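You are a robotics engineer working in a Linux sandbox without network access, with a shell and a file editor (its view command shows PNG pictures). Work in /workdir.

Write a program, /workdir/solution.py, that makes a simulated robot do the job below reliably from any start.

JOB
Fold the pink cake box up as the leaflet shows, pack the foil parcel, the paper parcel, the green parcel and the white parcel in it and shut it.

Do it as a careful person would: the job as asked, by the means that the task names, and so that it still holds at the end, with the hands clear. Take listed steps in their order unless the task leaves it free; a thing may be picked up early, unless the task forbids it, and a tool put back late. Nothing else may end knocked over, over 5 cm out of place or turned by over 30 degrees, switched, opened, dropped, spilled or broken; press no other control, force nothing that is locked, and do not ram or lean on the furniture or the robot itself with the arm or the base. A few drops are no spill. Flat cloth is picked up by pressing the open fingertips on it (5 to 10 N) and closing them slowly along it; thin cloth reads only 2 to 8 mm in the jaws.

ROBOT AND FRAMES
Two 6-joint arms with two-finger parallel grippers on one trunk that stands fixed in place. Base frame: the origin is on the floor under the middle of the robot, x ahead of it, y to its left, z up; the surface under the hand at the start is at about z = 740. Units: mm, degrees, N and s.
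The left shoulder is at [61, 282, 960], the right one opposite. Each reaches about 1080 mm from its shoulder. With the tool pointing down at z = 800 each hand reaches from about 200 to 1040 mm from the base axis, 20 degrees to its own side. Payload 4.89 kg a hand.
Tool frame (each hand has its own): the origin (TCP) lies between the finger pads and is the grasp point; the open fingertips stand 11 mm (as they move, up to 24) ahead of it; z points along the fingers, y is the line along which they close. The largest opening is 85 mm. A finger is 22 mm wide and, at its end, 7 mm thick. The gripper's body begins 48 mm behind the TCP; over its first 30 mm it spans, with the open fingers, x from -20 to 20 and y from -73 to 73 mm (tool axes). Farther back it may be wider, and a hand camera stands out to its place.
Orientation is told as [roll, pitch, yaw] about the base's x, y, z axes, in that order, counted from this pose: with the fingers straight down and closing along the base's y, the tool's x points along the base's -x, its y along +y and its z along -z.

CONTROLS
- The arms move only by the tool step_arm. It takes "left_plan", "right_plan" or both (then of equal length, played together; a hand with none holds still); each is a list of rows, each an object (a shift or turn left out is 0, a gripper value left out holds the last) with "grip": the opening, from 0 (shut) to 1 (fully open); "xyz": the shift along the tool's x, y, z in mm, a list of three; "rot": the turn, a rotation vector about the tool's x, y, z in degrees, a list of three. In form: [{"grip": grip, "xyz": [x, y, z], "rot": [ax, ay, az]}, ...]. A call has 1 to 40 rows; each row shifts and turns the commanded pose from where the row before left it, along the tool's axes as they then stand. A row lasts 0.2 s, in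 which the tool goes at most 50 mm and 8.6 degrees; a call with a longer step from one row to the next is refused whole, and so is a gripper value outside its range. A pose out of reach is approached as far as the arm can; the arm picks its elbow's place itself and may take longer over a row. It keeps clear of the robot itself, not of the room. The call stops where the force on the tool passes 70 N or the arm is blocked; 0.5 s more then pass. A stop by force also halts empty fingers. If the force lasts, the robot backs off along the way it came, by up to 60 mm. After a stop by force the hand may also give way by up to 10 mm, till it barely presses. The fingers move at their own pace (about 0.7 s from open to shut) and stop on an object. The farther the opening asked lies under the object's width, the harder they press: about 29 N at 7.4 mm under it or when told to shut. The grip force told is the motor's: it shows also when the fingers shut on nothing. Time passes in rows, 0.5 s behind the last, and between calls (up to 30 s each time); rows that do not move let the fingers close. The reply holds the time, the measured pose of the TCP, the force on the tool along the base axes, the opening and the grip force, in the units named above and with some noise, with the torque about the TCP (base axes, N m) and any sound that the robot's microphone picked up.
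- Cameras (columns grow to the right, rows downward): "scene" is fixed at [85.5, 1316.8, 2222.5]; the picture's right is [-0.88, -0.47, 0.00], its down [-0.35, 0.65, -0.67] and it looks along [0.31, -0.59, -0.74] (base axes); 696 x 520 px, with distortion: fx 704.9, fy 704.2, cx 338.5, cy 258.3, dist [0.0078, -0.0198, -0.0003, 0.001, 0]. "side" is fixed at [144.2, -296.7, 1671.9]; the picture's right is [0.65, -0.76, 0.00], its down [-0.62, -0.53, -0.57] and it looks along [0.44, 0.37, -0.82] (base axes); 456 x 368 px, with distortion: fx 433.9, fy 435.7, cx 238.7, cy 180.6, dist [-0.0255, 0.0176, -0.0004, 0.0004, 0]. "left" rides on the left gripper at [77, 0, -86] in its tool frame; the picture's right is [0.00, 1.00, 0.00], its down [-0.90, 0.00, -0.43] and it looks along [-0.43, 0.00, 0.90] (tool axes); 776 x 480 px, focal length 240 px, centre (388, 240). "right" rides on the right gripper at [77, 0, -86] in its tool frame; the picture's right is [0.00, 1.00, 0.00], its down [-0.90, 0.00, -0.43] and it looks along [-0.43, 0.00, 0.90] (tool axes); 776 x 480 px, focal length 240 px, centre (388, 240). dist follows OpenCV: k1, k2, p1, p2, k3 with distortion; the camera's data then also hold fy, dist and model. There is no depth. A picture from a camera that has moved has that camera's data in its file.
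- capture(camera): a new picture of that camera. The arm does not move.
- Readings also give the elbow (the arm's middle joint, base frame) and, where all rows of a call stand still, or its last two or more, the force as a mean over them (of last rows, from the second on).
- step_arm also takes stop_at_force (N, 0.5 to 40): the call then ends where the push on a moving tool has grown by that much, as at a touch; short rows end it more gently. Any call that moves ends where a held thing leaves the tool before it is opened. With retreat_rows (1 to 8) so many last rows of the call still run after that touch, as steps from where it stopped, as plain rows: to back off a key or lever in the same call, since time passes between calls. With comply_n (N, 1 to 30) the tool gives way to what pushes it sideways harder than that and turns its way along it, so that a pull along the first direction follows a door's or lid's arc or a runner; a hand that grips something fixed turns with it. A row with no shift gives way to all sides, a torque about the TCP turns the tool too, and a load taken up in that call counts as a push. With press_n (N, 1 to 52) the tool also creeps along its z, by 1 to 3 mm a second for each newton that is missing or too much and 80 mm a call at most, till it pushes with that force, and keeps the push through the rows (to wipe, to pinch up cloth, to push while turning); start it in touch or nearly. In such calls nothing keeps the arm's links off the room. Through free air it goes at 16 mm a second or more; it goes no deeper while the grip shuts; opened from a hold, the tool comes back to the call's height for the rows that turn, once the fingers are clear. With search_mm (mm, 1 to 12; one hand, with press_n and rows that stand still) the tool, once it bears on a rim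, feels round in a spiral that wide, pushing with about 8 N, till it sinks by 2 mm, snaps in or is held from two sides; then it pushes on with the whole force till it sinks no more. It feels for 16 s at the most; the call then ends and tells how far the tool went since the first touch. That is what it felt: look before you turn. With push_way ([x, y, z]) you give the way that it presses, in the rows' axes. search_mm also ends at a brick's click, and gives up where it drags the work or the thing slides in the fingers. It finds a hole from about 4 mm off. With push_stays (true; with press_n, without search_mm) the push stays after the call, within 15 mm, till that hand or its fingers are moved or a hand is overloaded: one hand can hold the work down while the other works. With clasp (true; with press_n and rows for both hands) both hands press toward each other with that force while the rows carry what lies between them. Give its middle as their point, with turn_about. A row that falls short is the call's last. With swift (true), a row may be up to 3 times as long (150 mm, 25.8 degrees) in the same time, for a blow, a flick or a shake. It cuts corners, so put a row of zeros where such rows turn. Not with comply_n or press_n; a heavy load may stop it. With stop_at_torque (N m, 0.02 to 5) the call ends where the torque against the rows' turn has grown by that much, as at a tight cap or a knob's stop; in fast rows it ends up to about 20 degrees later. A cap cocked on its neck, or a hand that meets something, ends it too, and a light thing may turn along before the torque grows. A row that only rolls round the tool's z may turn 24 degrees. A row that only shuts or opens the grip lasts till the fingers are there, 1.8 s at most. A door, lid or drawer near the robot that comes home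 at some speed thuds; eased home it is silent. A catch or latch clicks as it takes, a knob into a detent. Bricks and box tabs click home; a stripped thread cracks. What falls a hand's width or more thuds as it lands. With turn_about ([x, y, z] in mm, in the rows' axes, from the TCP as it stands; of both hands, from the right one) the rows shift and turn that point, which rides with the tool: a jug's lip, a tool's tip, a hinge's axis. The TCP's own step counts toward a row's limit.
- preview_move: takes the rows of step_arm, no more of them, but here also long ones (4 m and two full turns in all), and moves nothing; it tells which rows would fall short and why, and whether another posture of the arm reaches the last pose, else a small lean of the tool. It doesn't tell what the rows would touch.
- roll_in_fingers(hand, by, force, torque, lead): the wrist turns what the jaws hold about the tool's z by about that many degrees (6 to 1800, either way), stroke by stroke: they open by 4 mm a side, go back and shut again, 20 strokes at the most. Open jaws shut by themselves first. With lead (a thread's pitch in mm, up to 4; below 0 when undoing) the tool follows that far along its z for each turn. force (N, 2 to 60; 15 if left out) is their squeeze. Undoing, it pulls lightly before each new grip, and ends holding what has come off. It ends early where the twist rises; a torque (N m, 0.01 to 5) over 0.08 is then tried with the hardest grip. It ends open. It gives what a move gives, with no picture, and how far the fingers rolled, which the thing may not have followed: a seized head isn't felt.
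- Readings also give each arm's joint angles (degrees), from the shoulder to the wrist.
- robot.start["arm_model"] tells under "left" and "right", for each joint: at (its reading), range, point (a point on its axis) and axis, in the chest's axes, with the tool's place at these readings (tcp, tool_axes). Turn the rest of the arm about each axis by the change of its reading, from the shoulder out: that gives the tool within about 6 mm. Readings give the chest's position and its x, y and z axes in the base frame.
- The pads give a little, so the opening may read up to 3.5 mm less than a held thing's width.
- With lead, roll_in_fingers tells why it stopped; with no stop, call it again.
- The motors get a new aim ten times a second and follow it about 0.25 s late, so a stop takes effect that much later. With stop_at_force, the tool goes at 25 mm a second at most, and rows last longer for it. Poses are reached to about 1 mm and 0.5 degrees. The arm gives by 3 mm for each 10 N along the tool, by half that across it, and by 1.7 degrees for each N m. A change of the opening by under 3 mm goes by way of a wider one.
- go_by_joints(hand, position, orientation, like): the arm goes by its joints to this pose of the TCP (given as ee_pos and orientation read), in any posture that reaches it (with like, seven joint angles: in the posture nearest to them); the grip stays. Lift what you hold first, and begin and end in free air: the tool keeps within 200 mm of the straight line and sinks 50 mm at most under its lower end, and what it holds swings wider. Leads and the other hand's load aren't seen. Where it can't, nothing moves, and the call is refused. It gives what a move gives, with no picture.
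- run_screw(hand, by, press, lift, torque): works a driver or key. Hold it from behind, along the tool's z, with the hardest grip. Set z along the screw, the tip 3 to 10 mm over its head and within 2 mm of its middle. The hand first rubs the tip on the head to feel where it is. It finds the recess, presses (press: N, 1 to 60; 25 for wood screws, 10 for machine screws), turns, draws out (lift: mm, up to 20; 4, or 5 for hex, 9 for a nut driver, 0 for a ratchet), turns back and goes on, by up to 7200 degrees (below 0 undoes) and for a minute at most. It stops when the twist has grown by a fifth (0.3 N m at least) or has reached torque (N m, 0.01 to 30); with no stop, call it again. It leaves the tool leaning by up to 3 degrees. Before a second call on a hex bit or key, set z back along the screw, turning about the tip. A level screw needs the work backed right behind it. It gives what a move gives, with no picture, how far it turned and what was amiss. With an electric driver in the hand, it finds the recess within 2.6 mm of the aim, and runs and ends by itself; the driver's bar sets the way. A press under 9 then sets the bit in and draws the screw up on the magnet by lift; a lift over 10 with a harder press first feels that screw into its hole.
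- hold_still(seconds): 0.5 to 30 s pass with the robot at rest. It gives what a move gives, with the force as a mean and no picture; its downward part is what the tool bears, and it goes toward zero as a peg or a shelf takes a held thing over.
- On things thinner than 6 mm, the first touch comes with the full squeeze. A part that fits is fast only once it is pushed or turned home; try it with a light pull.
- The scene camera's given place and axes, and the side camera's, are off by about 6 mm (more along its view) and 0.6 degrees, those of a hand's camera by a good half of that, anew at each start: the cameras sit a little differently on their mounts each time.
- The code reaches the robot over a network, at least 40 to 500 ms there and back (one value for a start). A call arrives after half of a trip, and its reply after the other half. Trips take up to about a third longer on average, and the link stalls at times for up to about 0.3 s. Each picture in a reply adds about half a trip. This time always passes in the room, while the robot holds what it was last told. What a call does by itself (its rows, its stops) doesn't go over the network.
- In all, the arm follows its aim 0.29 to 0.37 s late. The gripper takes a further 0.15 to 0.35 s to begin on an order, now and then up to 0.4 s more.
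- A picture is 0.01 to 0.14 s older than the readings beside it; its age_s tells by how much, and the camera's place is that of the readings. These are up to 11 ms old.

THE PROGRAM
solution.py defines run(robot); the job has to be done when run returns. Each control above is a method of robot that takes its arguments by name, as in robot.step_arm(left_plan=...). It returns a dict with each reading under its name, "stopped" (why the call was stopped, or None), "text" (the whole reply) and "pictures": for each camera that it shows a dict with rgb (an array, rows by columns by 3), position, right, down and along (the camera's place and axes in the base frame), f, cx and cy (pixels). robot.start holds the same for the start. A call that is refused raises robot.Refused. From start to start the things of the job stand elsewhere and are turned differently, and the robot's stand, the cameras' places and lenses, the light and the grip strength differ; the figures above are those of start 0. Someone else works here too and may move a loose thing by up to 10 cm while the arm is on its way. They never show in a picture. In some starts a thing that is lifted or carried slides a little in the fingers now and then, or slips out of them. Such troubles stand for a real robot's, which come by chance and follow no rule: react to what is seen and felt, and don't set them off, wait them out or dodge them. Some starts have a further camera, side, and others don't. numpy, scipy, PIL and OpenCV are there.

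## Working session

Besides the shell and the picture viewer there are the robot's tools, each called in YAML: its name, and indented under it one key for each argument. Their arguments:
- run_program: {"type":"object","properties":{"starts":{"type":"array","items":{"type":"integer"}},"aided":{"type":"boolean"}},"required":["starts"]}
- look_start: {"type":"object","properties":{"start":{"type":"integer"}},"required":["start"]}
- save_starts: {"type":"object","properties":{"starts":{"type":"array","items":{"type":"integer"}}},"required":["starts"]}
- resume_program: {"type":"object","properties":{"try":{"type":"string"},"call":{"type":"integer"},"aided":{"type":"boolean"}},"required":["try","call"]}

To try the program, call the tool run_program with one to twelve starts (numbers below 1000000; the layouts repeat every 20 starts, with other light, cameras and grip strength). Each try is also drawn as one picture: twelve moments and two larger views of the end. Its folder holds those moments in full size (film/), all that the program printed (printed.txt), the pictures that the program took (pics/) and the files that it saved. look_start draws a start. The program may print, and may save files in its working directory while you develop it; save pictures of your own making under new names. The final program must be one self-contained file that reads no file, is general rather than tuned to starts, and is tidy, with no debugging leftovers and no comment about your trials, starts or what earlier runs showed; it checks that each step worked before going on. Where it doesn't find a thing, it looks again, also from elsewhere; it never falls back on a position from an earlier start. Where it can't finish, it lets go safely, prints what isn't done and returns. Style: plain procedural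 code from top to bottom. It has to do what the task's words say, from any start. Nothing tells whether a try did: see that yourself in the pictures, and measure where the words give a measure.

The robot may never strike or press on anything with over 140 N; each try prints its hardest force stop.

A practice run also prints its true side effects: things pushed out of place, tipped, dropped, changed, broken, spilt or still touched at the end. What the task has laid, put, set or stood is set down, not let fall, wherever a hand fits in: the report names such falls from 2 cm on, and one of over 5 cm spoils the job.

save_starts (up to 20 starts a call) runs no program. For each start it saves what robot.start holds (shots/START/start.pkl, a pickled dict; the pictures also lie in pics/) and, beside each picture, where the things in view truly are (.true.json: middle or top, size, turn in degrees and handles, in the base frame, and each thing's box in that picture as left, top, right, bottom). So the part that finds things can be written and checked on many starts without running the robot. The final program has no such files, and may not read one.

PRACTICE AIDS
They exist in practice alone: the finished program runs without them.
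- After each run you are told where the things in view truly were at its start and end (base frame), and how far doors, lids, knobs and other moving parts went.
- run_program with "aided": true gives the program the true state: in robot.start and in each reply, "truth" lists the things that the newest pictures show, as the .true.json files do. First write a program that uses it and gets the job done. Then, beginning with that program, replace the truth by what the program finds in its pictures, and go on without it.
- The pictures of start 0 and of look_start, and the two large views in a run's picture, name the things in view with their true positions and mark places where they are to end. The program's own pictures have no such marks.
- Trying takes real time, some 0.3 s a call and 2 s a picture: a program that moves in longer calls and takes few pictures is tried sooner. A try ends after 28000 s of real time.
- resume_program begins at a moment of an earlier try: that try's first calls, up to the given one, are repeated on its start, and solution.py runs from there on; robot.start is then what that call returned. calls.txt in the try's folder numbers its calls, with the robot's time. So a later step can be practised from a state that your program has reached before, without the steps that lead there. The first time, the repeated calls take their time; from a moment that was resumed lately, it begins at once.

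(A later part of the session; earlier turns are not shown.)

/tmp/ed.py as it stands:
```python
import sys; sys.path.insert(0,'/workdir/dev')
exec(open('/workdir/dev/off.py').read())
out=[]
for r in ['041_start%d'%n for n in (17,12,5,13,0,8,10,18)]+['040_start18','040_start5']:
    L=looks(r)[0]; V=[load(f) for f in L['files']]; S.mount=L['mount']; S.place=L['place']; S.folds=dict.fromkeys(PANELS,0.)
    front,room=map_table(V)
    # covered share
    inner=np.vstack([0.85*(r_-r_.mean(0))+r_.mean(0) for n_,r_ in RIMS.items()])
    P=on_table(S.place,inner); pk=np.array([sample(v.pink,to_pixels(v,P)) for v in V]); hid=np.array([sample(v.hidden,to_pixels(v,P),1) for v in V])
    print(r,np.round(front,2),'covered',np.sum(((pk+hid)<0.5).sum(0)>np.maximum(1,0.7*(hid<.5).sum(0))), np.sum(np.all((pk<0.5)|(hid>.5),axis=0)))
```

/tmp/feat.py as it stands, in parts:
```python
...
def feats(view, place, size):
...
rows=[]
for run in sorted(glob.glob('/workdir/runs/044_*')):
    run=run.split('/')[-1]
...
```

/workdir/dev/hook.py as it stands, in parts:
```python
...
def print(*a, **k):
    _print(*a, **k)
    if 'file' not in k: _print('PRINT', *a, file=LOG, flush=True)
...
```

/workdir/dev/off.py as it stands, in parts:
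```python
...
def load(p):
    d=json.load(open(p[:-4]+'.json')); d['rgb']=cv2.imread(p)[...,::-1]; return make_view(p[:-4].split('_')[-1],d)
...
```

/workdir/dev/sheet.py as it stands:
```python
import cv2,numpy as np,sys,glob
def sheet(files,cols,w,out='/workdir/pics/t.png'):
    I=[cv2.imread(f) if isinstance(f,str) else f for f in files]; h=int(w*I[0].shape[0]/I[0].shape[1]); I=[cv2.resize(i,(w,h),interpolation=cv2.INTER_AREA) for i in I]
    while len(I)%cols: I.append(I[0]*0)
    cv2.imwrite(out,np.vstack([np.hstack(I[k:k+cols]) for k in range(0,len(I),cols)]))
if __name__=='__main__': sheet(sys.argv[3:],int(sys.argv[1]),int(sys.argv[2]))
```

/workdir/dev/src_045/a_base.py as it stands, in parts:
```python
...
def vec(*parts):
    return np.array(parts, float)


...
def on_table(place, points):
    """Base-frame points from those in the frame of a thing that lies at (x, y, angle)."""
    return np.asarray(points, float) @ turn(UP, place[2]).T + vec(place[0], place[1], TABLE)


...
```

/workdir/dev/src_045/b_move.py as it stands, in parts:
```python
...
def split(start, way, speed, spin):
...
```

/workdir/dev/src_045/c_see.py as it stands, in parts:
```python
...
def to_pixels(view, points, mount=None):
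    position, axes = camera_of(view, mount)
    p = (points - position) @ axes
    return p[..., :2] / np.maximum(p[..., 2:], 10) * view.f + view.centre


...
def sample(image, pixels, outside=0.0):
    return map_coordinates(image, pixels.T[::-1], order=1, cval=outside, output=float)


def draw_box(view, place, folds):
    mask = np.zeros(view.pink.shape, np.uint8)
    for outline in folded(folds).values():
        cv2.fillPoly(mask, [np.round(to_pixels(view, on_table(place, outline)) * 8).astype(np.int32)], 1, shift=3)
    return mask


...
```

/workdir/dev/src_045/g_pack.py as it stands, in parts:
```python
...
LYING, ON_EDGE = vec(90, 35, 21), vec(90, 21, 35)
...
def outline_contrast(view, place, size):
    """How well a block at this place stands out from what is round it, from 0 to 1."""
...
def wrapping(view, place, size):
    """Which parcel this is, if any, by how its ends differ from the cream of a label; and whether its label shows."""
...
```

View /workdir/pics/t.png

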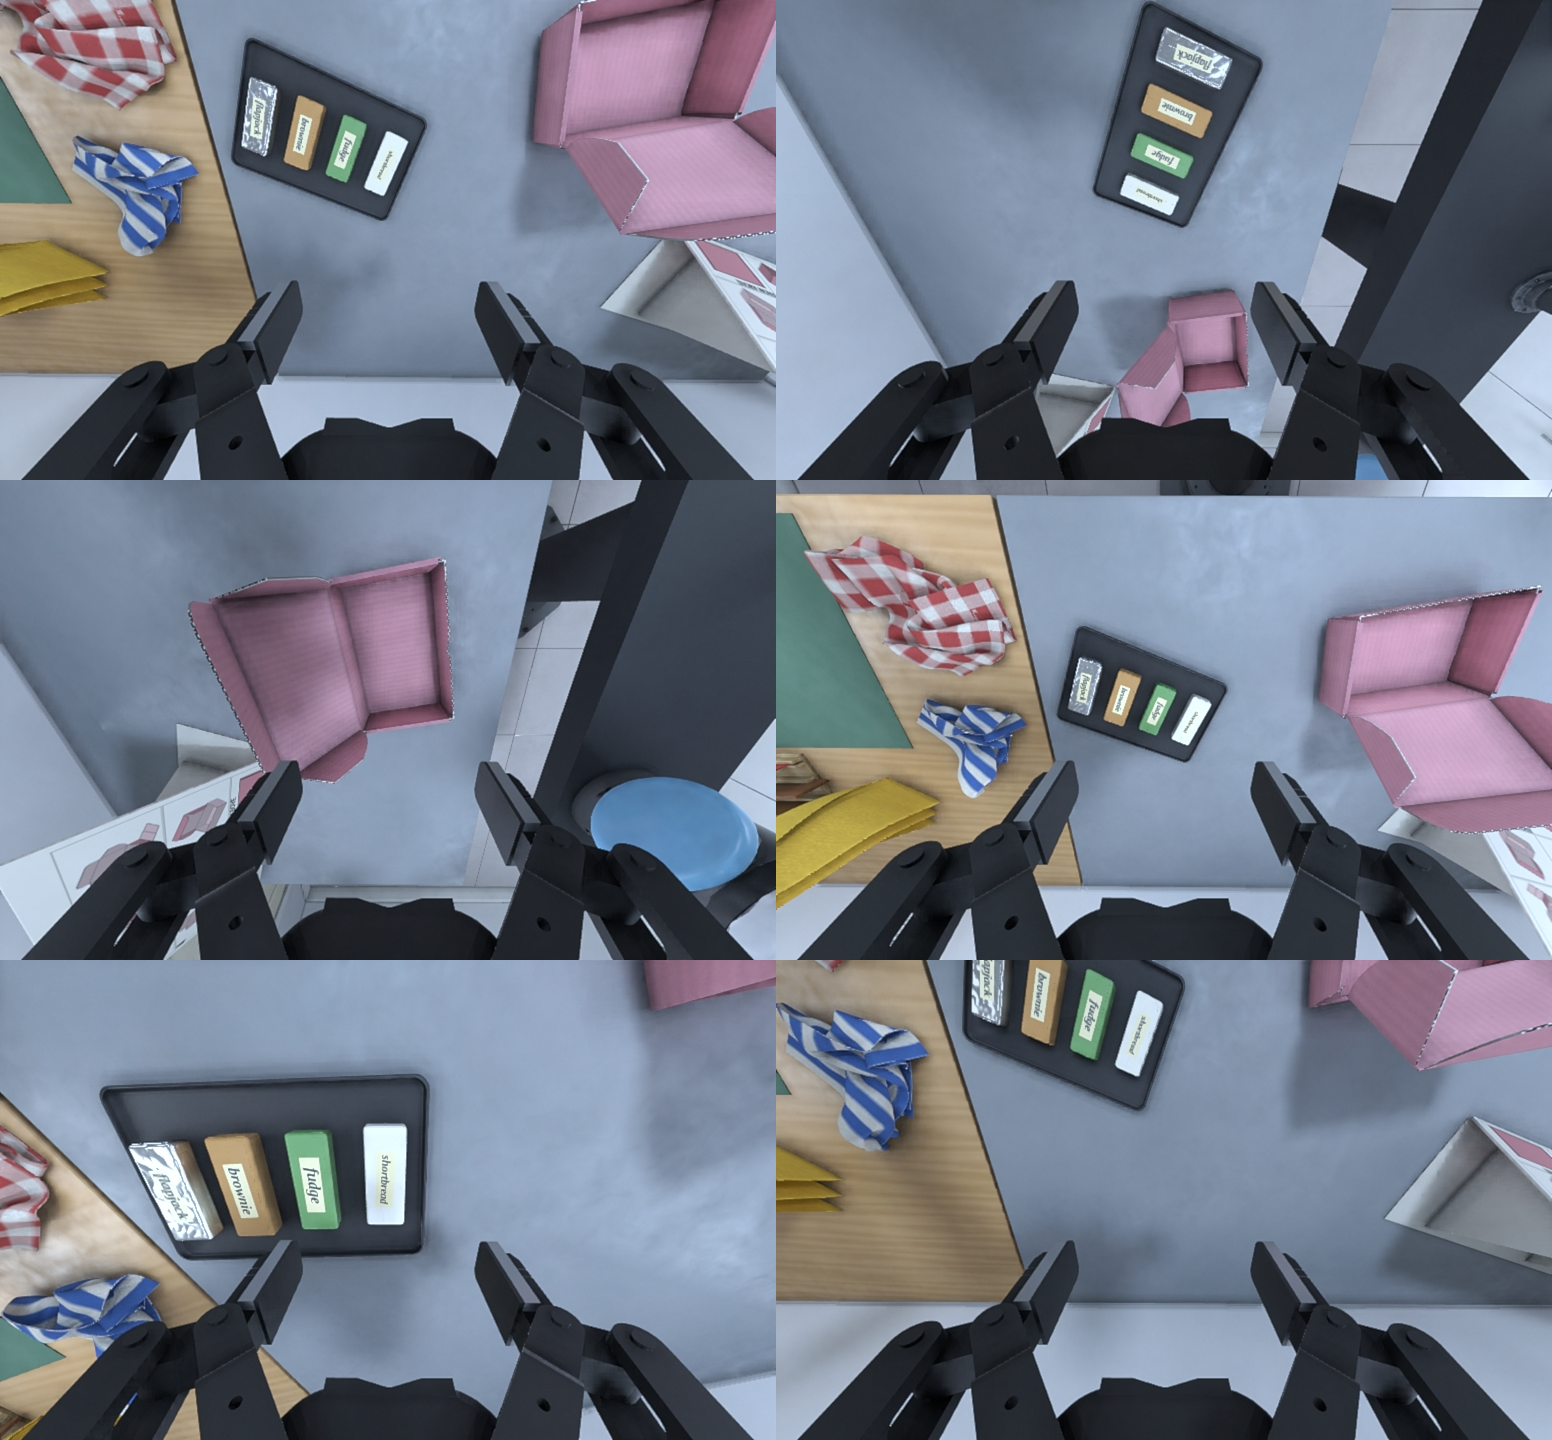

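```bash
cd /workdir; sed -e "s#runs/044_\*#runs/04[45]_*#" /tmp/feat.py > /tmp/feat2.py; cat >> /tmp/feat2.py <<'E'
for r in rows:
    if '48' in r['run'] and r['call']<340: print(r['call'],r['n'],r['got'],' '.join(f"{k}={r[k]:.2f}" for k in ('c','ink','cgb','cg','rg','gb','g','crink','hs','ed')))
E
python3 /tmp/feat2.py
```

```text
foil 270 41 {('foil', np.True_): 25, ('white', np.True_): 4, (None, np.False_): 10, ('green', np.False_): 2}
     c[0.78,1.00] ink[0.19,0.47] cgb[0.02,0.21] cg[5.17,5.54] rg[-0.04,0.01] gb[-0.18,-0.05] g[-0.43,0.33] crink[0.06,0.39] hs[0.01,0.08] ed[0.00,0.53]
foil 120 31 {('foil', np.True_): 30, ('foil', np.False_): 1}
     c[0.90,1.00] ink[0.26,0.72] cgb[0.06,0.25] cg[5.10,5.56] rg[-0.06,0.01] gb[-0.21,-0.08] g[-0.68,0.23] crink[0.13,0.64] hs[0.01,0.07] ed[0.00,0.70]
foil 110 137 {('foil', np.True_): 131, ('white', np.True_): 2, ('unknown', np.True_): 4}
     c[0.72,0.99] ink[0.25,0.69] cgb[0.06,0.23] cg[4.97,5.55] rg[-0.06,0.08] gb[-0.20,-0.07] g[-0.41,0.11] crink[0.10,0.38] hs[0.03,0.19] ed[0.01,0.70]
white 270 118 {('white', np.False_): 4, ('white', np.True_): 99, (None, np.False_): 15}
     c[0.98,1.00] ink[0.15,0.45] cgb[0.01,0.24] cg[5.19,5.57] rg[-0.03,0.00] gb[-0.13,-0.01] g[-0.01,0.03] crink[0.00,0.03] hs[0.00,0.02] ed[0.00,0.05]
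white 120 47 {('white', np.True_): 46, (None, np.False_): 1}
     c[0.86,1.00] ink[0.28,0.54] cgb[0.05,0.27] cg[5.20,5.57] rg[-0.04,-0.00] gb[-0.16,-0.07] g[-0.13,0.10] crink[0.00,0.06] hs[0.00,0.07] ed[0.00,0.20]
white 110 27 {('white', np.True_): 26, ('foil', np.True_): 1}
     c[0.83,0.98] ink[0.28,0.52] cgb[0.08,0.24] cg[5.04,5.55] rg[-0.04,0.01] gb[-0.16,-0.11] g[-0.07,-0.02] crink[0.04,0.28] hs[0.01,0.07] ed[0.00,0.15]
paper 270 68 {('paper', np.True_): 60, (None, np.False_): 8}
     c[0.95,1.00] ink[0.22,0.49] cgb[0.05,0.26] cg[5.20,5.55] rg[0.17,0.24] gb[0.20,0.36] g[-0.42,-0.25] crink[0.01,0.03] hs[0.01,0.03] ed[0.00,0.07]
paper 120 54 {('paper', np.True_): 54}
     c[0.91,1.00] ink[0.26,0.69] cgb[0.09,0.27] cg[5.18,5.56] rg[0.19,0.27] gb[0.20,0.38] g[-0.51,-0.27] crink[0.01,0.10] hs[0.02,0.04] ed[0.00,0.24]
paper 110 115 {('paper', np.True_): 115}
     c[0.67,0.92] ink[0.26,0.66] cgb[0.10,0.27] cg[4.76,5.49] rg[0.19,0.23] gb[0.17,0.23] g[-0.52,-0.42] crink[0.03,0.13] hs[0.02,0.04] ed[0.00,0.21]
green 270 98 {('green', np.True_): 89, ('green', np.False_): 9}
     c[0.93,1.00] ink[0.21,0.52] cgb[0.04,0.26] cg[5.19,5.56] rg[-0.33,-0.23] gb[0.18,0.35] g[-0.35,-0.17] crink[0.01,0.04] hs[0.01,0.05] ed[0.00,0.13]
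green 120 52 {('green', np.True_): 52}
     c[0.68,0.99] ink[0.34,0.80] cgb[0.07,0.27] cg[5.17,5.57] rg[-0.36,-0.23] gb[0.13,0.39] g[-0.39,-0.22] crink[0.01,0.08] hs[0.02,0.06] ed[0.00,0.21]
green 110 66 {('green', np.True_): 66}
     c[0.63,0.96] ink[0.29,0.75] cgb[0.09,0.26] cg[5.07,5.56] rg[-0.34,-0.19] gb[0.13,0.33] g[-0.41,-0.24] crink[0.04,0.10] hs[0.03,0.08] ed[0.00,0.22]
325 foil (None, np.False_) c=0.91 ink=0.32 cgb=0.03 cg=5.46 rg=-0.03 gb=-0.13 g=-0.36 crink=0.33 hs=0.02 ed=0.03
325 paper ('paper', np.True_) c=0.97 ink=0.35 cgb=0.06 cg=5.49 rg=0.18 gb=0.21 g=-0.38 crink=0.01 hs=0.02 ed=0.00
325 green ('green', np.True_) c=0.99 ink=0.35 cgb=0.06 cg=5.49 rg=-0.30 gb=0.19 g=-0.29 crink=0.01 hs=0.03 ed=0.02
325 white (None, np.False_) c=1.00 ink=0.33 cgb=0.03 cg=5.52 rg=-0.02 gb=-0.07 g=0.01 crink=0.01 hs=0.00 ed=0.00
327 foil ('green', np.False_) c=0.97 ink=0.36 cgb=0.03 cg=5.48 rg=-0.04 gb=-0.14 g=-0.36 crink=0.27 hs=0.07 ed=0.37
327 paper (None, np.False_) c=0.96 ink=0.34 cgb=0.05 cg=5.49 rg=0.18 gb=0.22 g=-0.38 crink=0.01 hs=0.02 ed=0.01
327 green ('green', np.False_) c=0.99 ink=0.34 cgb=0.05 cg=5.50 rg=-0.30 gb=0.18 g=-0.29 crink=0.02 hs=0.04 ed=0.07
327 white (None, np.False_) c=0.99 ink=0.32 cgb=0.02 cg=5.52 rg=-0.01 gb=-0.08 g=-0.00 crink=0.01 hs=0.02 ed=0.01
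331 foil (None, np.False_) c=1.00 ink=0.31 cgb=0.05 cg=5.44 rg=-0.03 gb=-0.14 g=-0.37 crink=0.10 hs=0.01 ed=0.02
331 paper (None, np.False_) c=0.99 ink=0.30 cgb=0.05 cg=5.52 rg=0.17 gb=0.22 g=-0.38 crink=0.01 hs=0.03 ed=0.06
331 green ('green', np.True_) c=0.99 ink=0.32 cgb=0.07 cg=5.51 rg=-0.32 gb=0.19 g=-0.31 crink=0.03 hs=0.03 ed=0.13
331 white ('white', np.False_) c=1.00 ink=0.29 cgb=0.02 cg=5.57 rg=-0.01 gb=-0.02 g=0.00 crink=0.01 hs=0.01 ed=0.00
333 green ('green', np.True_) c=0.97 ink=0.47 cgb=0.07 cg=5.55 rg=-0.33 gb=0.20 g=-0.34 crink=0.03 hs=0.04 ed=0.11
333 white (None, np.False_) c=1.00 ink=0.40 cgb=0.05 cg=5.52 rg=-0.03 gb=-0.08 g=0.03 crink=0.03 hs=0.07 ed=0.07
335 green ('green', np.False_) c=0.96 ink=0.41 cgb=0.06 cg=5.45 rg=-0.31 gb=0.19 g=-0.30 crink=0.01 hs=0.02 ed=0.01
335 white (None, np.False_) c=1.00 ink=0.36 cgb=0.03 cg=5.47 rg=-0.02 gb=-0.10 g=0.00 crink=0.01 hs=0.00 ed=0.00
```

```bash
cd /workdir; grep -n -A42 "pack the foil" runs/045_start23/log.txt | head -64 | cut -c1-170; cat src/d_room.py; for r in runs/045_*; do echo -n "$r: "; grep "== look" $r/log.txt | awk '{gsub(/[\[\]]/," "); printf "%d,%d,%d ", $4,$5,$6}'; echo; done | cut -c1-420
```

```text
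264:#19 call 322 t1497 s1061 pack the foil parcel 2mm0.2 1mm0.2
265-  act
266-324    parcels white:[-0.1  0.3]0 c1.00 paper:[1.1 1.9]0 c1.00 green:[0.5 0.3]0 c0.99 foil:[1.1 3.4]0 c0.97 unknown:at[ 503.2 -389.8   86.8] c0.64
267-325 r[ 170 -202  122] F[ 0 -1  0] 
268-326    parcels foil:[0.1 0.3]-0 c0.99 paper:[-0.3  0.9]0 c0.98
269-327 r[ 168 -203   49] F[-1  0 -1] w51.2 f[ 195 -221   14]-20
270-328 r[ 170 -204   11] F[-1  1  0] w51.2 
271-329 r[ 170 -204    9] F[0 0 0] w35.9 f[ 198 -215   14]-20
272-330 r[ 168 -205   46] F[0 0 0] w35.9 f[ 197 -215   51]-20
273-331 r[ 4 37 43] F[-1 -1 11] w35.4 f[31 37 76]0 LID=-31 RIW=91 RWT=89 RW=92 box[427 275 741  28]
274-332 r[ 3 36 42] F[0 1 0] w35.4 TOUCH 
275-333 r[ 168 -206   33] F[ 1  0 -2] w35.4 f[ 194 -216   68]-20 RW=88
276-334 r[ 168 -205    5] F[ 0  1 -1] w35.4 TOUCH f[ 194 -214   40]-20
277-335 r[ 168 -205    6] F[-1  0  0] w40.6 f[ 193 -214   14]-20
278-336 r[ 168 -205  118] F[0 0 1] w40.6 
279:PRINT While trying to pack the foil parcel: the parcel came down on something
280-337 r[ 169 -205  198] F[0 0 0] w40.6 
281-342 == look [426.8 273.   27.9] err[-0.1 -2.6  0.2] LID=-30/-31 RW=94/88 share0.94 cpu1.1 
282-344    parcels
283-  act
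284-346    parcels white:[-0.2  0.4]-0 c1.00 paper:[1.2 2.1]0 c1.00 green:[0.5 0.6]0 c0.99 foil:[1.5 1.9]-4 c0.97 unknown:at[ 503.5 -390.1   86.5] c0.65
285-347 r[ 102 -385  120] F[ 1 -1 -1] 
286-348    parcels foil:[2.1 0.7]0 c0.98 paper:[-0.5  1.1]0 c0.97 unknown:at[ 655.7 -137.7  169.2] c0.74 EDGE
287-349 r[ 103 -389   47] F[0 0 0] w51.1 
288-350 r[ 101 -389   11] F[0 0 0] w51.1 
289-351 r[ 101 -389    9] F[-1 -1  0] w35.9 
290-352 r[ 101 -389   46] F[0 0 0] w35.9 f[  99 -387   51]-36
291-353 r[ 1 37 38] F[-1  0  0] w35.9 f[-2 37 44]0
292-354 r[ 3 35  7] F[1 0 0] w35.9 TOUCH f[ 1 35 12]0
293-355 r[ 3 35  7] F[1 0 0] w40.4 
294-356 r[  3  37 118] F[-1 -1  0] w40.4 
295-357 r[  4  35 198] F[0 0 0] w40.4 
296-362 == look [423.4 271.2  28.2] err[-3.5 -4.3  0.5] FW=91/85 LID=-27/-31 LWT=90/84 RW=94/88 share0.92 cpu1.2 
297-364    parcels foil:[0.2 1.4]0 c0.86
298-#20 call 364 t1618 s1165 pack the paper parcel 0mm0.2 1mm0.2
299-  act
300-366    parcels white:[0.  0.1]0 c1.00 paper:[1.1 1.7]0 c1.00 green:[0.6 0.4]0 c0.99 unknown:at[ 639.7 -407.1   65.2] c0.65 unknown:at[ 503.5 -390.7   86.5] c0.64
301-367 r[  46 -425  120] F[0 0 0] 
302-368    parcels paper:[0.3 0.9]0 c1.00 green:[0.1 0.1]0 c0.91 foil:[ 237.1 -503.5]-39 c0.88 EDGE
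303-369 r[  45 -423   46] F[-1 -1  0] w51.0 
304-370 r[  45 -424   10] F[0 0 0] w51.0 
305-371 r[  45 -424    7] F[0 1 0] w35.8 
306-372 r[  46 -423   45] F[0 0 0] w35.8 p[  45 -423   52]-37
307-373 r[  2 -35  39] F[0 0 0] w35.8 p[  1 -35  46]-0
308-374 r[  5 -35   5] F[ 0 -1  1] w35.8 TOUCH p[  3 -35  12]-0
309-375 r[  4 -35   6] F[0 1 0] w39.9 
310-376 r[  3 -34 118] F[0 0 1] w39.9 
311-377 r[  5 -36 198] F[-1  0 -1] w39.9 
312-382 == look [423.9 271.5  28.2] err[-3.  -4.1  0.5] FW=90/85 LID=-26/-31 LWT=90/84 RW=94/88 share0.91 cpu1.0 
313-384    parcels foil:[0.2 1.1]-0 c0.86 paper:[-0.1  2. ]0 c0.72
314-#21 call 384 t1672 s1213 make room in the box 1mm0.2 1mm0.4
315-  act
316-385 r[ 6  0 36] F[ 0  1 -1] 
317-386 r[5 1 7] F[0 0 1] 
318-387 r[4 1 7] F[0 0 1] w82.3 f[ 3 74 12]1 p[  2 -73  12]-1
319-388 r[  5   1 140] F[ 0 -1  1] w72.7 
320-394 == look [422.9 271.4  28. ] err[-4.1 -4.1  0.3] FW=91/85 BW=80/85 LID=-25/-31 LWT=90/84 RW=94/88 share0.90 cpu1.4 
321-396    parcels paper:[0.1 1.6]1 c0.89 foil:[0.2 2.1]3 c0.86


# ---------------------------------------------------------------- room on the table

CELL = 4
CELLS = np.stack(np.meshgrid(np.arange(160, 1040, CELL), np.arange(-400, 800, CELL), TABLE, indexing='ij'), axis=-1)[:, :, 0]


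def map_table(views):
    """The table's front edge as a line, and for each cell how far off the nearest other thing stands."""
    marked, seen = np.zeros((2, *CELLS.shape[:2]))
    for view in views:
        shade = np.log(cv2.GaussianBlur(view.rgb, (0, 0), 1))
        slope = np.hypot(*np.gradient(shade, axis=(0, 1))).max(axis=2)
        unseen = view.hidden | cv2.dilate(draw_box(view, S.place, S.folds) & view.pink, np.ones((9, 9), np.uint8))
        pixels = to_pixels(view, CELLS.reshape(-1, 3))
        shown = sample(unseen, pixels, 1).reshape(seen.shape) < 0.1
        rough = shown & (sample(slope, pixels).reshape(seen.shape) > 0.03)
        marked += shown * cv2.dilate(rough.astype(np.uint8), np.ones((3, 3), np.uint8))
        seen += shown
    blocked = marked > 0.7 * seen

    x, y = CELLS[..., 0], CELLS[..., 1]
    lines = [(slant, x0) for slant in np.arange(-0.12, 0.13, 0.01) for x0 in range(170, 430, CELL)]
    front = max(lines, key=lambda line: np.sum(marked[blocked & (abs(x - np.polyval(line, y)) < CELL)] - 1))
    blocked &= x > np.polyval(front, y) + 16
    _, blobs, stats, _ = cv2.connectedComponentsWithStats(blocked.astype(np.uint8))
    blocked &= stats[blobs, cv2.CC_STAT_AREA] > 40
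    return front, CELL * cv2.distanceTransform((~blocked).astype(np.uint8), cv2.DIST_L2, 5)


def find_cover(views):
    """Where something lies on the flat blank, or None."""
    points = on_table(S.place, np.vstack([0.85 * rim + 0.15 * rim.mean(axis=0) for rim in RIMS.values()]))
    bare = np.any([sample(view.votes, to_pixels(view, points)) > 0 for view in views], axis=0)
    return points[~bare].mean(axis=0) if np.sum(~bare) > 3 else None


def crowding(place, points):
    """How hard these points of the box frame come up against other things."""
    cells = (on_table(place, points) - CELLS[0, 0])[:, :2] / CELL
    return np.sum(np.maximum(0, 14 - sample(S.room, cells[:, ::-1])) ** 2) / 10


def footprint(*hand_spots):
    rim = np.vstack(list(folded(S.folds, RIMS).values()))
    return np.vstack([rim[rim[:, 2] < 45]] + [[(u + du, v + dv, 0) for du in range(-20, 21, 5) for dv in (-10, 0)] for u, v in hand_spots])


def free_place(wish, points):
    """The place nearest to the wished one where these points of the box frame have room."""
    wish = vec(max(wish[0], np.polyval(S.front, wish[1]) + 95), *wish[1:])
    offsets = [vec(dx, dy, da) for dx in range(-20, 21, 10) for dy in range(-80, 81, 10) for da in range(-10, 11, 5)]
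    return wish + min(offsets, key=lambda d: crowding(wish + d, points) + np.linalg.norm(d * (2, 1, 4)))


def free_route(start, goal):
    """Places from here to there, bowed as far as it takes to get the card past other things."""
    def route(bow):
        def middle(place):
            return np.r_[on_table(place, (70, 0, 0))[:2], place[2]]
        line = [middle(start) + k * (middle(goal) - middle(start)) + bow * min(1, 4 * k, 4 - 4 * k) for k in np.linspace(0, 1, 25)]
        return [np.r_[on_table(place, (-70, 0, 0))[:2], place[2]] for place in line]

    points = footprint()
    bows = [vec(dx, dy, 0) for dx in range(-100, 61, 20) for dy in range(-60, 61, 15)]
    return route(min(bows, key=lambda bow: np.mean([crowding(place, points) for place in route(bow)]) + np.linalg.norm(bow) / 3))
runs/045_start23: 494,276,6 479,298,-10 480,300,-10 480,301,-10 509,281,0 509,279,0 509,281,0 510,280,0 511,282,0 518,283,0 519,199,0 522,196,0 463,160,10 465,154,10 466,151,10 465,149,10 426,273,27 423,271,28 423,271,28 422,271,28 423,271,28 423,271,28 423,271,28 421,271,28 422,272,28 421,272,28 421,273,28 
runs/045_start24: 580,192,-22 477,249,-14 478,250,-14 478,251,-14 511,281,0 512,280,0 512,280,0 514,280,0 515,283,0 517,279,0 520,197,0 522,194,1 466,158,10 468,156,11 466,154,11 466,151,12 466,151,12 466,151,12 466,151,12 466,151,12 466,151,12 466,151,12 466,151,12 455,148,11 
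runs/045_start25: 455,200,0 479,240,-20 480,242,-19 481,242,-20 509,280,0 509,279,0 509,280,0 511,280,0 514,283,0 517,281,0 519,197,0 520,195,1 467,161,10 469,157,10 468,153,10 469,149,10 469,149,10 469,149,10 469,149,10 469,149,10 469,149,10 469,149,10 466,145,10 
runs/045_start33: 478,232,-34 469,221,-25 470,222,-24 470,222,-25 508,282,0 507,281,0 507,283,0 508,282,0 510,286,0 512,286,0 516,284,1 517,198,0 521,200,1 466,160,10 468,159,11 466,159,11 465,157,12 465,157,12 465,157,12 465,157,12 465,157,12 465,157,12 465,157,12 465,157,12 463,151,12 
runs/045_start40: 622,232,-8 480,251,-15 480,252,-15 480,255,-15 511,290,0 512,289,0 512,290,0 514,289,0 515,291,0 530,293,0 517,201,0 521,202,0 459,161,9 458,164,9 457,168,9 457,172,9 456,172,9 457,170,10 456,170,9 457,172,9 457,171,9 458,171,10 444,171,9 
runs/045_start42: 460,220,-24 480,244,-19 480,245,-19 481,245,-20 510,278,0 510,277,0 510,277,0 512,277,0 513,279,0 519,277,0 518,197,0 523,195,1 466,159,10 468,154,11 467,153,11 467,151,11 467,151,11 467,151,11 466,151,11 467,151,11 467,151,11 467,151,11 454,145,11 
runs/045_start48: 498,175,2 479,240,-20 479,242,-19 479,243,-20 509,279,0 510,278,0 510,279,0 512,279,0 514,282,0 516,282,0 520,201,0 522,201,0 465,161,10 465,158,10 466,159,10 466,159,9 466,159,9 466,159,9 466,159,9 466,159,9 
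runs/045_start49: 482,164,-29 460,209,-20 461,211,-20 463,212,-20 511,281,0 510,280,0 511,281,0 512,280,0 514,282,0 518,282,0 516,198,0 520,195,0 469,160,10 470,161,10 469,160,11 468,159,11 469,158,11 468,159,11 468,159,11 468,158,11 468,158,11 469,159,11 459,154,11 
runs/045_start52: 514,258,-30 478,283,-15 479,284,-14 480,285,-15 508,277,0 508,276,0 508,277,0 510,277,0 511,278,0 515,276,0 519,200,0 523,197,1 466,159,10 468,157,10 467,155,11 467,153,11 467,153,11 467,153,11 467,153,11 467,153,11 467,153,11 467,153,11 455,145,11 
runs/045_start54: 598,201,-19 481,248,-20 482,249,-20 481,251,-20 510,281,0 510,279,0 510,280,0 512,279,0 513,281,0 516,279,0 519,200,0 526,201,3 465,161,10 466,161,10 465,158,10 466,155,10 465,155,10 465,154,10 466,155,10 465,155,10 465,154,10 466,155,10 454,151,11 
runs/045_start57: 461,166,-16 479,209,-25 479,211,-25 479,212,-24 510,280,0 510,278,0 511,280,0 512,279,0 514,281,0 518,282,0 522,201,0 525,202,0 462,161,10 462,161,10 461,162,10 462,162,10 462,162,9 462,161,9 462,162,9 462,161,10 462,162,9 463,162,9 454,155,9 
runs/045_start58: 546,199,90 479,240,-19 479,241,-19 480,242,-19 509,281,0 510,280,0 510,281,0 511,281,0 514,282,0 517,282,0 517,199,0 518,197,1 467,159,10 469,156,10 468,156,11 467,154,11 466,154,11 466,154,11 467,154,11 467,154,11 467,154,11 467,154,11 467,154,11 466,149,11 
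```

```bash
cd /workdir; ls shots | tr '\n' ' '; ls shots/0 shots/0/pics; cat mk; cat dev/ed.py
```

```text
0 1 10 11 12 13 14 15 16 17 18 19 2 3 4 5 6 7 8 9 shots/0:
pics
start.pkl

shots/0/pics:
000_left.json
000_left.png
000_left.true.json
000_right.json
000_right.png
000_right.true.json
000_scene.json
000_scene.png
000_scene.true.json
000_side.json
000_side.png
000_side.true.json
#!/usr/bin/env python3
"""mk final | mk [truth] [stop=K] [from=RUN:K]"""
import sys, glob, pickle, base64, zlib
src = ''.join(open(f).read() for f in sorted(glob.glob('/workdir/src/*.py')))
A = dict((a.split('=') + [''])[:2] for a in sys.argv[1:])
if 'final' not in A:
    resume, n = None, 0
    if 'from' in A:
        run, k = A['from'].split(':'); f = open(glob.glob(f'/workdir/runs/{run}*/states.pkl')[0], 'rb')
        while True:
            kk, n, what, state, T = pickle.load(f)
            if kk == int(k): break
        resume = (kk, base64.b64encode(zlib.compress(pickle.dumps((state, T)))).decode()); print('resume at call', n, what)
    src += f"\n\nFROM, USE_TRUTH, STOP = {n}, {'truth' in A}, {A.get('stop')}\nRESUME = {resume!r}\n" + open('/workdir/dev/hook.py').read()
open('/workdir/solution.py', 'w').write(src)
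def sub(path, old, new):
    path = '/workdir/' + path
    s = open(path).read(); assert s.count(old) == 1, (path, old[:60], s.count(old)); open(path, 'w').write(s.replace(old, new))
def between(path, a, b, new):
    path = '/workdir/' + path
    s = open(path).read(); i = s.index(a); j = s.index(b, i + 1) if b else len(s); open(path, 'w').write(s[:i] + new + s[j:])
```

save_starts:
  starts: [1000,1001,1002,1003,1004,1005,1006,1007,1008,1009,1010,1011,1012,1013,1014,1015,1016,1017,1018,1019]

```text
shots/1000: start.pkl, pics/000_scene.true.json, pics/000_right.true.json, pics/000_left.true.json, pics/000_side.true.json
shots/1001: start.pkl, pics/000_scene.true.json, pics/000_right.true.json, pics/000_left.true.json, pics/000_side.true.json
shots/1002: start.pkl, pics/000_scene.true.json, pics/000_right.true.json, pics/000_left.true.json, pics/000_side.true.json
shots/1003: start.pkl, pics/000_scene.true.json, pics/000_right.true.json, pics/000_left.true.json, pics/000_side.true.json
shots/1004: start.pkl, pics/000_scene.true.json, pics/000_right.true.json, pics/000_left.true.json, pics/000_side.true.json
shots/1005: start.pkl, pics/000_scene.true.json, pics/000_right.true.json, pics/000_left.true.json, pics/000_side.true.json
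shots/1006: start.pkl, pics/000_scene.true.json, pics/000_right.true.json, pics/000_left.true.json, pics/000_side.true.json
shots/1007: start.pkl, pics/000_scene.true.json, pics/000_right.true.json, pics/000_left.true.json, pics/000_side.true.json
shots/1008: start.pkl, pics/000_scene.true.json, pics/000_right.true.json, pics/000_left.true.json, pics/000_side.true.json
shots/1009: start.pkl, pics/000_scene.true.json, pics/000_right.true.json, pics/000_left.true.json, pics/000_side.true.json
shots/1010: start.pkl, pics/000_scene.true.json, pics/000_right.true.json, pics/000_left.true.json, pics/000_side.true.json
shots/1011: start.pkl, pics/000_scene.true.json, pics/000_right.true.json, pics/000_left.true.json, pics/000_side.true.json
shots/1012: start.pkl, pics/000_scene.true.json, pics/000_right.true.json, pics/000_left.true.json, pics/000_side.true.json
shots/1013: start.pkl, pics/000_scene.true.json, pics/000_right.true.json, pics/000_left.true.json, pics/000_side.true.json
shots/1014: start.pkl, pics/000_scene.true.json, pics/000_right.true.json, pics/000_left.true.json, pics/000_side.true.json
shots/1015: start.pkl, pics/000_scene.true.json, pics/000_right.true.json, pics/000_left.true.json, pics/000_side.true.json
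shots/1016: start.pkl, pics/000_scene.true.json, pics/000_right.true.json, pics/000_left.true.json, pics/000_side.true.json
shots/1017: start.pkl, pics/000_scene.true.json, pics/000_right.true.json, pics/000_left.true.json, pics/000_side.true.json
shots/1018: start.pkl, pics/000_scene.true.json, pics/000_right.true.json, pics/000_left.true.json, pics/000_side.true.json
shots/1019: start.pkl, pics/000_scene.true.json, pics/000_right.true.json, pics/000_left.true.json, pics/000_side.true.json
```

save_starts:
  starts: [1020,1021,1022,1023,1024,1025,1026,1027,1028,1029,1030,1031,1032,1033,1034,1035,1036,1037,1038,1039]

```text
shots/1020: start.pkl, pics/000_scene.true.json, pics/000_right.true.json, pics/000_left.true.json, pics/000_side.true.json
shots/1021: start.pkl, pics/000_scene.true.json, pics/000_right.true.json, pics/000_left.true.json, pics/000_side.true.json
shots/1022: start.pkl, pics/000_scene.true.json, pics/000_right.true.json, pics/000_left.true.json, pics/000_side.true.json
shots/1023: start.pkl, pics/000_scene.true.json, pics/000_right.true.json, pics/000_left.true.json, pics/000_side.true.json
shots/1024: start.pkl, pics/000_scene.true.json, pics/000_right.true.json, pics/000_left.true.json, pics/000_side.true.json
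shots/1025: start.pkl, pics/000_scene.true.json, pics/000_right.true.json, pics/000_left.true.json, pics/000_side.true.json
shots/1026: start.pkl, pics/000_scene.true.json, pics/000_right.true.json, pics/000_left.true.json, pics/000_side.true.json
shots/1027: start.pkl, pics/000_scene.true.json, pics/000_right.true.json, pics/000_left.true.json, pics/000_side.true.json
shots/1028: start.pkl, pics/000_scene.true.json, pics/000_right.true.json, pics/000_left.true.json, pics/000_side.true.json
shots/1029: start.pkl, pics/000_scene.true.json, pics/000_right.true.json, pics/000_left.true.json, pics/000_side.true.json
shots/1030: start.pkl, pics/000_scene.true.json, pics/000_right.true.json, pics/000_left.true.json, pics/000_side.true.json
shots/1031: start.pkl, pics/000_scene.true.json, pics/000_right.true.json, pics/000_left.true.json, pics/000_side.true.json
shots/1032: start.pkl, pics/000_scene.true.json, pics/000_right.true.json, pics/000_left.true.json, pics/000_side.true.json
shots/1033: start.pkl, pics/000_scene.true.json, pics/000_right.true.json, pics/000_left.true.json, pics/000_side.true.json
shots/1034: start.pkl, pics/000_scene.true.json, pics/000_right.true.json, pics/000_left.true.json, pics/000_side.true.json
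shots/1035: start.pkl, pics/000_scene.true.json, pics/000_right.true.json, pics/000_left.true.json, pics/000_side.true.json
shots/1036: start.pkl, pics/000_scene.true.json, pics/000_right.true.json, pics/000_left.true.json, pics/000_side.true.json
shots/1037: start.pkl, pics/000_scene.true.json, pics/000_right.true.json, pics/000_left.true.json, pics/000_side.true.json
shots/1038: start.pkl, pics/000_scene.true.json, pics/000_right.true.json, pics/000_left.true.json, pics/000_side.true.json
shots/1039: start.pkl, pics/000_scene.true.json, pics/000_right.true.json, pics/000_left.true.json, pics/000_side.true.json
```

save_starts:
  starts: [1040,1041,1042,1043,1044,1045,1046,1047,1048,1049,1050,1051,1052,1053,1054,1055,1056,1057,1058,1059]

```text
shots/1040: start.pkl, pics/000_scene.true.json, pics/000_right.true.json, pics/000_left.true.json, pics/000_side.true.json
shots/1041: start.pkl, pics/000_scene.true.json, pics/000_right.true.json, pics/000_left.true.json, pics/000_side.true.json
shots/1042: start.pkl, pics/000_scene.true.json, pics/000_right.true.json, pics/000_left.true.json, pics/000_side.true.json
shots/1043: start.pkl, pics/000_scene.true.json, pics/000_right.true.json, pics/000_left.true.json, pics/000_side.true.json
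shots/1044: start.pkl, pics/000_scene.true.json, pics/000_right.true.json, pics/000_left.true.json, pics/000_side.true.json
shots/1045: start.pkl, pics/000_scene.true.json, pics/000_right.true.json, pics/000_left.true.json, pics/000_side.true.json
shots/1046: start.pkl, pics/000_scene.true.json, pics/000_right.true.json, pics/000_left.true.json, pics/000_side.true.json
shots/1047: start.pkl, pics/000_scene.true.json, pics/000_right.true.json, pics/000_left.true.json, pics/000_side.true.json
shots/1048: start.pkl, pics/000_scene.true.json, pics/000_right.true.json, pics/000_left.true.json, pics/000_side.true.json
shots/1049: start.pkl, pics/000_scene.true.json, pics/000_right.true.json, pics/000_left.true.json, pics/000_side.true.json
shots/1050: start.pkl, pics/000_scene.true.json, pics/000_right.true.json, pics/000_left.true.json, pics/000_side.true.json
shots/1051: start.pkl, pics/000_scene.true.json, pics/000_right.true.json, pics/000_left.true.json, pics/000_side.true.json
shots/1052: start.pkl, pics/000_scene.true.json, pics/000_right.true.json, pics/000_left.true.json, pics/000_side.true.json
shots/1053: start.pkl, pics/000_scene.true.json, pics/000_right.true.json, pics/000_left.true.json, pics/000_side.true.json
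shots/1054: start.pkl, pics/000_scene.true.json, pics/000_right.true.json, pics/000_left.true.json, pics/000_side.true.json
shots/1055: start.pkl, pics/000_scene.true.json, pics/000_right.true.json, pics/000_left.true.json, pics/000_side.true.json
shots/1056: start.pkl, pics/000_scene.true.json, pics/000_right.true.json, pics/000_left.true.json, pics/000_side.true.json
shots/1057: start.pkl, pics/000_scene.true.json, pics/000_right.true.json, pics/000_left.true.json, pics/000_side.true.json
shots/1058: start.pkl, pics/000_scene.true.json, pics/000_right.true.json, pics/000_left.true.json, pics/000_side.true.json
shots/1059: start.pkl, pics/000_scene.true.json, pics/000_right.true.json, pics/000_left.true.json, pics/000_side.true.json
```

```bash
cd /workdir; cat > /tmp/cast.py <<'E'
exec(open('/tmp/feat.py').read().split('rows=[]')[0])
rows=[]
for d in sorted(glob.glob('/workdir/shots/*'),key=lambda d:int(d.split('/')[-1])):
    s=d.split('/')[-1]; v=load(d+'/pics/000_right.png'); T=json.load(open(d+'/pics/000_right.true.json'))
    T={t['name']:t for t in (T['things'] if isinstance(T,dict) else T)}
    grip=np.median(v.shade[:,430:475,310:466].reshape(3,-1),axis=1)
    for n in ('foil','paper','green','white'):
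        t=T.get(n+' parcel')
        if not t: continue
        pl=vec(*t['centre'][:2],t['yaw']); px=to_pixels(v,on_table(pl,np.array([[u,w,24.] for u in(-45,45) for w in (-18,18)])))
        if sample(v.hidden,px,1).max()>0.1: continue
        fit = minimize(lambda at: -outline_contrast(v, at, LYING), pl, method='Nelder-Mead',options={'initial_simplex': pl + 3 * np.r_[[np.zeros(3)], np.eye(3)], 'xatol': 0.2, 'fatol': 1})
        rows.append(dict(s=s,n=n,c=-fit.fun,got=wrapping(v,fit.x,LYING),ggb=grip[1]-grip[2],**feats(v,fit.x,LYING)))
for n in ('foil','white','paper','green'):
    R=[r for r in rows if r['n']==n]
    print(n,len(R),dict(collections.Counter(r['got'] for r in R)))
    print('    ',' '.join(f"{k}[{min(r[k] for r in R):.2f},{max(r[k] for r in R):.2f}]" for k in ('c','ink','cgb','cg','rg','gb','g','crink','hs','ggb')))
for r in rows:
    if r['got']!=(r['n'],True): print(r['s'],r['n'],r['got'],' '.join(f"{k}={r[k]:.2f}" for k in ('c','ink','cgb','cg','rg','gb','g','crink','hs','ggb')))
E
head -c 400 shots/1000/pics/000_right.true.json; python3 /tmp/cast.py
```

```text
{"time_s": 0.0, "things": [{"name": "pink cake box", "centre": [616.0, 230.0, 741.0], "size": [211.0, 132.0, 2.0], "yaw": -99.0, "tilt": 0, "foot_top_z": [740.0, 742.0], "box": [575, 138, 750, 240]}, {"name": "foil parcel", "centre": [575.0, -91.0, 754.0], "size": [92.0, 36.0, 21.0], "yaw": 163.0, "tilt": 0, "foot_top_z": [744.0, 765.0], "box": [437, 134, 488, 204]}, {"name": "pink cake box insidefoil 65 {('foil', np.True_): 56, ('foil', np.False_): 3, ('white', np.True_): 5, ('white', np.False_): 1}
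     c[0.45,1.00] ink[0.23,0.96] cgb[0.01,0.23] cg[5.14,5.55] rg[-0.07,0.02] gb[-0.20,-0.01] g[-0.47,0.23] crink[0.04,0.92] hs[0.01,0.05] ggb[-0.10,0.09]
white 74 {('white', np.True_): 71, ('foil', np.True_): 2, ('white', np.False_): 1}
     c[0.87,1.00] ink[0.21,0.50] cgb[0.00,0.24] cg[5.18,5.57] rg[-0.03,0.00] gb[-0.15,-0.00] g[-0.03,0.02] crink[0.00,0.65] hs[0.00,0.07] ggb[-0.10,0.09]
paper 73 {('paper', np.True_): 71, ('paper', np.False_): 1, ('unknown', np.True_): 1}
     c[0.54,1.00] ink[0.24,1.08] cgb[0.02,0.27] cg[5.18,5.57] rg[0.10,0.28] gb[0.14,0.40] g[-0.43,-0.17] crink[0.01,0.84] hs[0.01,0.34] ggb[-0.10,0.09]
green 74 {('green', np.True_): 72, ('green', np.False_): 1, ('unknown', np.True_): 1}
     c[0.38,1.00] ink[0.26,0.59] cgb[0.02,0.27] cg[5.19,5.57] rg[-0.35,-0.15] gb[0.12,0.40] g[-0.35,-0.11] crink[0.01,0.76] hs[0.01,0.34] ggb[-0.10,0.09]
3 foil ('foil', np.False_) c=0.97 ink=0.39 cgb=0.05 cg=5.38 rg=-0.01 gb=-0.06 g=0.01 crink=0.16 hs=0.01 ggb=0.01
12 foil ('white', np.True_) c=0.97 ink=0.40 cgb=0.13 cg=5.45 rg=-0.02 gb=-0.13 g=0.10 crink=0.09 hs=0.01 ggb=0.03
12 white ('foil', np.True_) c=0.91 ink=0.41 cgb=0.18 cg=5.52 rg=-0.01 gb=-0.12 g=0.01 crink=0.19 hs=0.01 ggb=0.03
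16 white ('foil', np.True_) c=0.92 ink=0.37 cgb=0.14 cg=5.35 rg=-0.02 gb=-0.06 g=-0.01 crink=0.65 hs=0.01 ggb=0.04
1001 foil ('white', np.True_) c=0.99 ink=0.42 cgb=0.09 cg=5.53 rg=-0.02 gb=-0.09 g=0.04 crink=0.10 hs=0.01 ggb=0.05
1005 foil ('foil', np.False_) c=0.96 ink=0.41 cgb=0.01 cg=5.55 rg=0.00 gb=-0.01 g=-0.01 crink=0.28 hs=0.03 ggb=-0.03
1006 foil ('foil', np.False_) c=0.69 ink=0.96 cgb=0.01 cg=5.40 rg=-0.02 gb=-0.09 g=-0.02 crink=0.35 hs=0.01 ggb=-0.10
1012 foil ('white', np.True_) c=1.00 ink=0.32 cgb=0.13 cg=5.34 rg=-0.04 gb=-0.13 g=0.18 crink=0.15 hs=0.02 ggb=0.01
1021 foil ('white', np.True_) c=0.85 ink=0.23 cgb=0.14 cg=5.25 rg=-0.03 gb=-0.13 g=-0.05 crink=0.05 hs=0.01 ggb=0.01
1037 paper ('paper', np.False_) c=1.00 ink=0.28 cgb=0.02 cg=5.57 rg=0.20 gb=0.40 g=-0.20 crink=0.01 hs=0.02 ggb=0.01
1037 green ('green', np.False_) c=0.96 ink=0.29 cgb=0.02 cg=5.57 rg=-0.28 gb=0.40 g=-0.11 crink=0.01 hs=0.02 ggb=0.01
1037 white ('white', np.False_) c=0.99 ink=0.21 cgb=0.00 cg=5.57 rg=0.00 gb=-0.00 g=-0.00 crink=0.00 hs=0.00 ggb=0.01
1041 foil ('white', np.False_) c=0.89 ink=0.48 cgb=0.05 cg=5.45 rg=-0.02 gb=-0.06 g=0.11 crink=0.04 hs=0.01 ggb=-0.02
1045 foil ('white', np.True_) c=1.00 ink=0.37 cgb=0.19 cg=5.19 rg=-0.05 gb=-0.18 g=0.19 crink=0.15 hs=0.02 ggb=0.04
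1059 paper ('unknown', np.True_) c=0.54 ink=1.08 cgb=0.25 cg=5.22 rg=0.10 gb=0.14 g=-0.17 crink=0.84 hs=0.34 ggb=-0.00
1059 green ('unknown', np.True_) c=0.38 ink=0.48 cgb=0.18 cg=5.28 rg=-0.15 gb=0.12 g=-0.22 crink=0.76 hs=0.34 ggb=-0.00
```

```bash
cd /workdir; cat > /tmp/pink.py <<'E'
exec(open('/workdir/dev/off.py').read())
rows=[]
for d in sorted(glob.glob('/workdir/shots/*'),key=lambda d:int(d.split('/')[-1])):
    s=d.split('/')[-1]
    for cam in('left','right'):
        v=load(d+f'/pics/000_{cam}.png'); T={t['name']:t for t in json.load(open(d+f'/pics/000_{cam}.true.json'))['things']}
        b=T.get('pink cake box')
        if not b: continue
        pl=vec(*b['centre'][:2],b['yaw']+90); m=draw_box(v,pl,{}); inn=(cv2.erode(m,np.ones((11,11),np.uint8))>0)&(cv2.dilate(v.hidden,np.ones((9,9),np.uint8))==0); ring=(cv2.dilate(m,np.ones((45,45),np.uint8))>0)&(cv2.dilate(m,np.ones((15,15),np.uint8))==0)&(v.hidden==0)
        if inn.sum()<3000: continue
        r,g,bl=v.rgb.transpose(2,0,1); tint=(r-g)/(r+g)-0.7*np.maximum((g-bl)/(g+bl),-0.03)
        rows.append((s,cam,v.pink[inn].mean(),np.percentile(tint[inn],25),v.pink[ring].mean(),np.percentile(tint[ring],75),np.median(v.rgb[inn],axis=0).round(),np.median(v.rgb[ring],axis=0).round()))
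print(len(rows))
for key in (lambda r:r[3],lambda r:-r[5]):
    for r in sorted(rows,key=key)[:9]: print(r[0],r[1],*[f'{x:.3f}' for x in r[2:6]],r[6],r[7])
    print()
ims=[cv2.imread(f'shots/{s}/pics/000_right.png') for s in (1037,1006,1059,1041)]
cv2.imwrite('pics/t.png',np.vstack([np.hstack(ims[i:i+2]) for i in (0,2)]))
E
python3 /tmp/pink.py
```

```text
160
1037 right 0.302 0.082 0.000 0.002 [263. 225. 232.] [205. 204. 204.]
1021 left 0.996 0.133 0.001 -0.015 [199. 159. 178.] [134. 145. 158.]
1037 left 1.000 0.134 0.000 0.023 [249. 183. 184.] [184. 172. 167.]
4 left 0.997 0.135 0.000 -0.018 [172. 137. 148.] [111. 120. 126.]
14 right 1.000 0.135 0.000 -0.018 [178. 141. 153.] [127. 137. 144.]
1005 right 0.998 0.137 0.000 -0.008 [216. 171. 189.] [149. 159. 169.]
0 right 1.000 0.138 0.000 -0.013 [160. 126. 138.] [107. 115. 122.]
1058 left 0.998 0.139 0.065 -0.010 [180. 142. 159.] [119. 127. 138.]
6 right 0.995 0.139 0.024 -0.011 [168. 132. 150.] [125. 133. 145.]

1002 right 1.000 0.188 0.000 0.034 [225. 155. 156.] [152. 141. 138.]
1040 right 1.000 0.186 0.006 0.033 [216. 145. 143.] [158. 143. 136.]
1043 left 1.000 0.189 0.002 0.033 [229. 161. 168.] [160. 151. 152.]
11 right 1.000 0.188 0.000 0.031 [198. 140. 146.] [134. 128. 130.]
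1034 right 1.000 0.184 0.000 0.029 [210. 146. 149.] [143. 134. 131.]
1016 right 1.000 0.161 0.000 0.028 [252. 171. 166.] [174. 158. 148.]
11 left 1.000 0.186 0.003 0.027 [199. 140. 147.] [135. 129. 131.]
1013 right 0.917 0.169 0.000 0.026 [248. 178. 185.] [169. 162. 161.]
1057 left 0.995 0.188 0.000 0.026 [196. 132. 132.] [132. 122. 117.]
```

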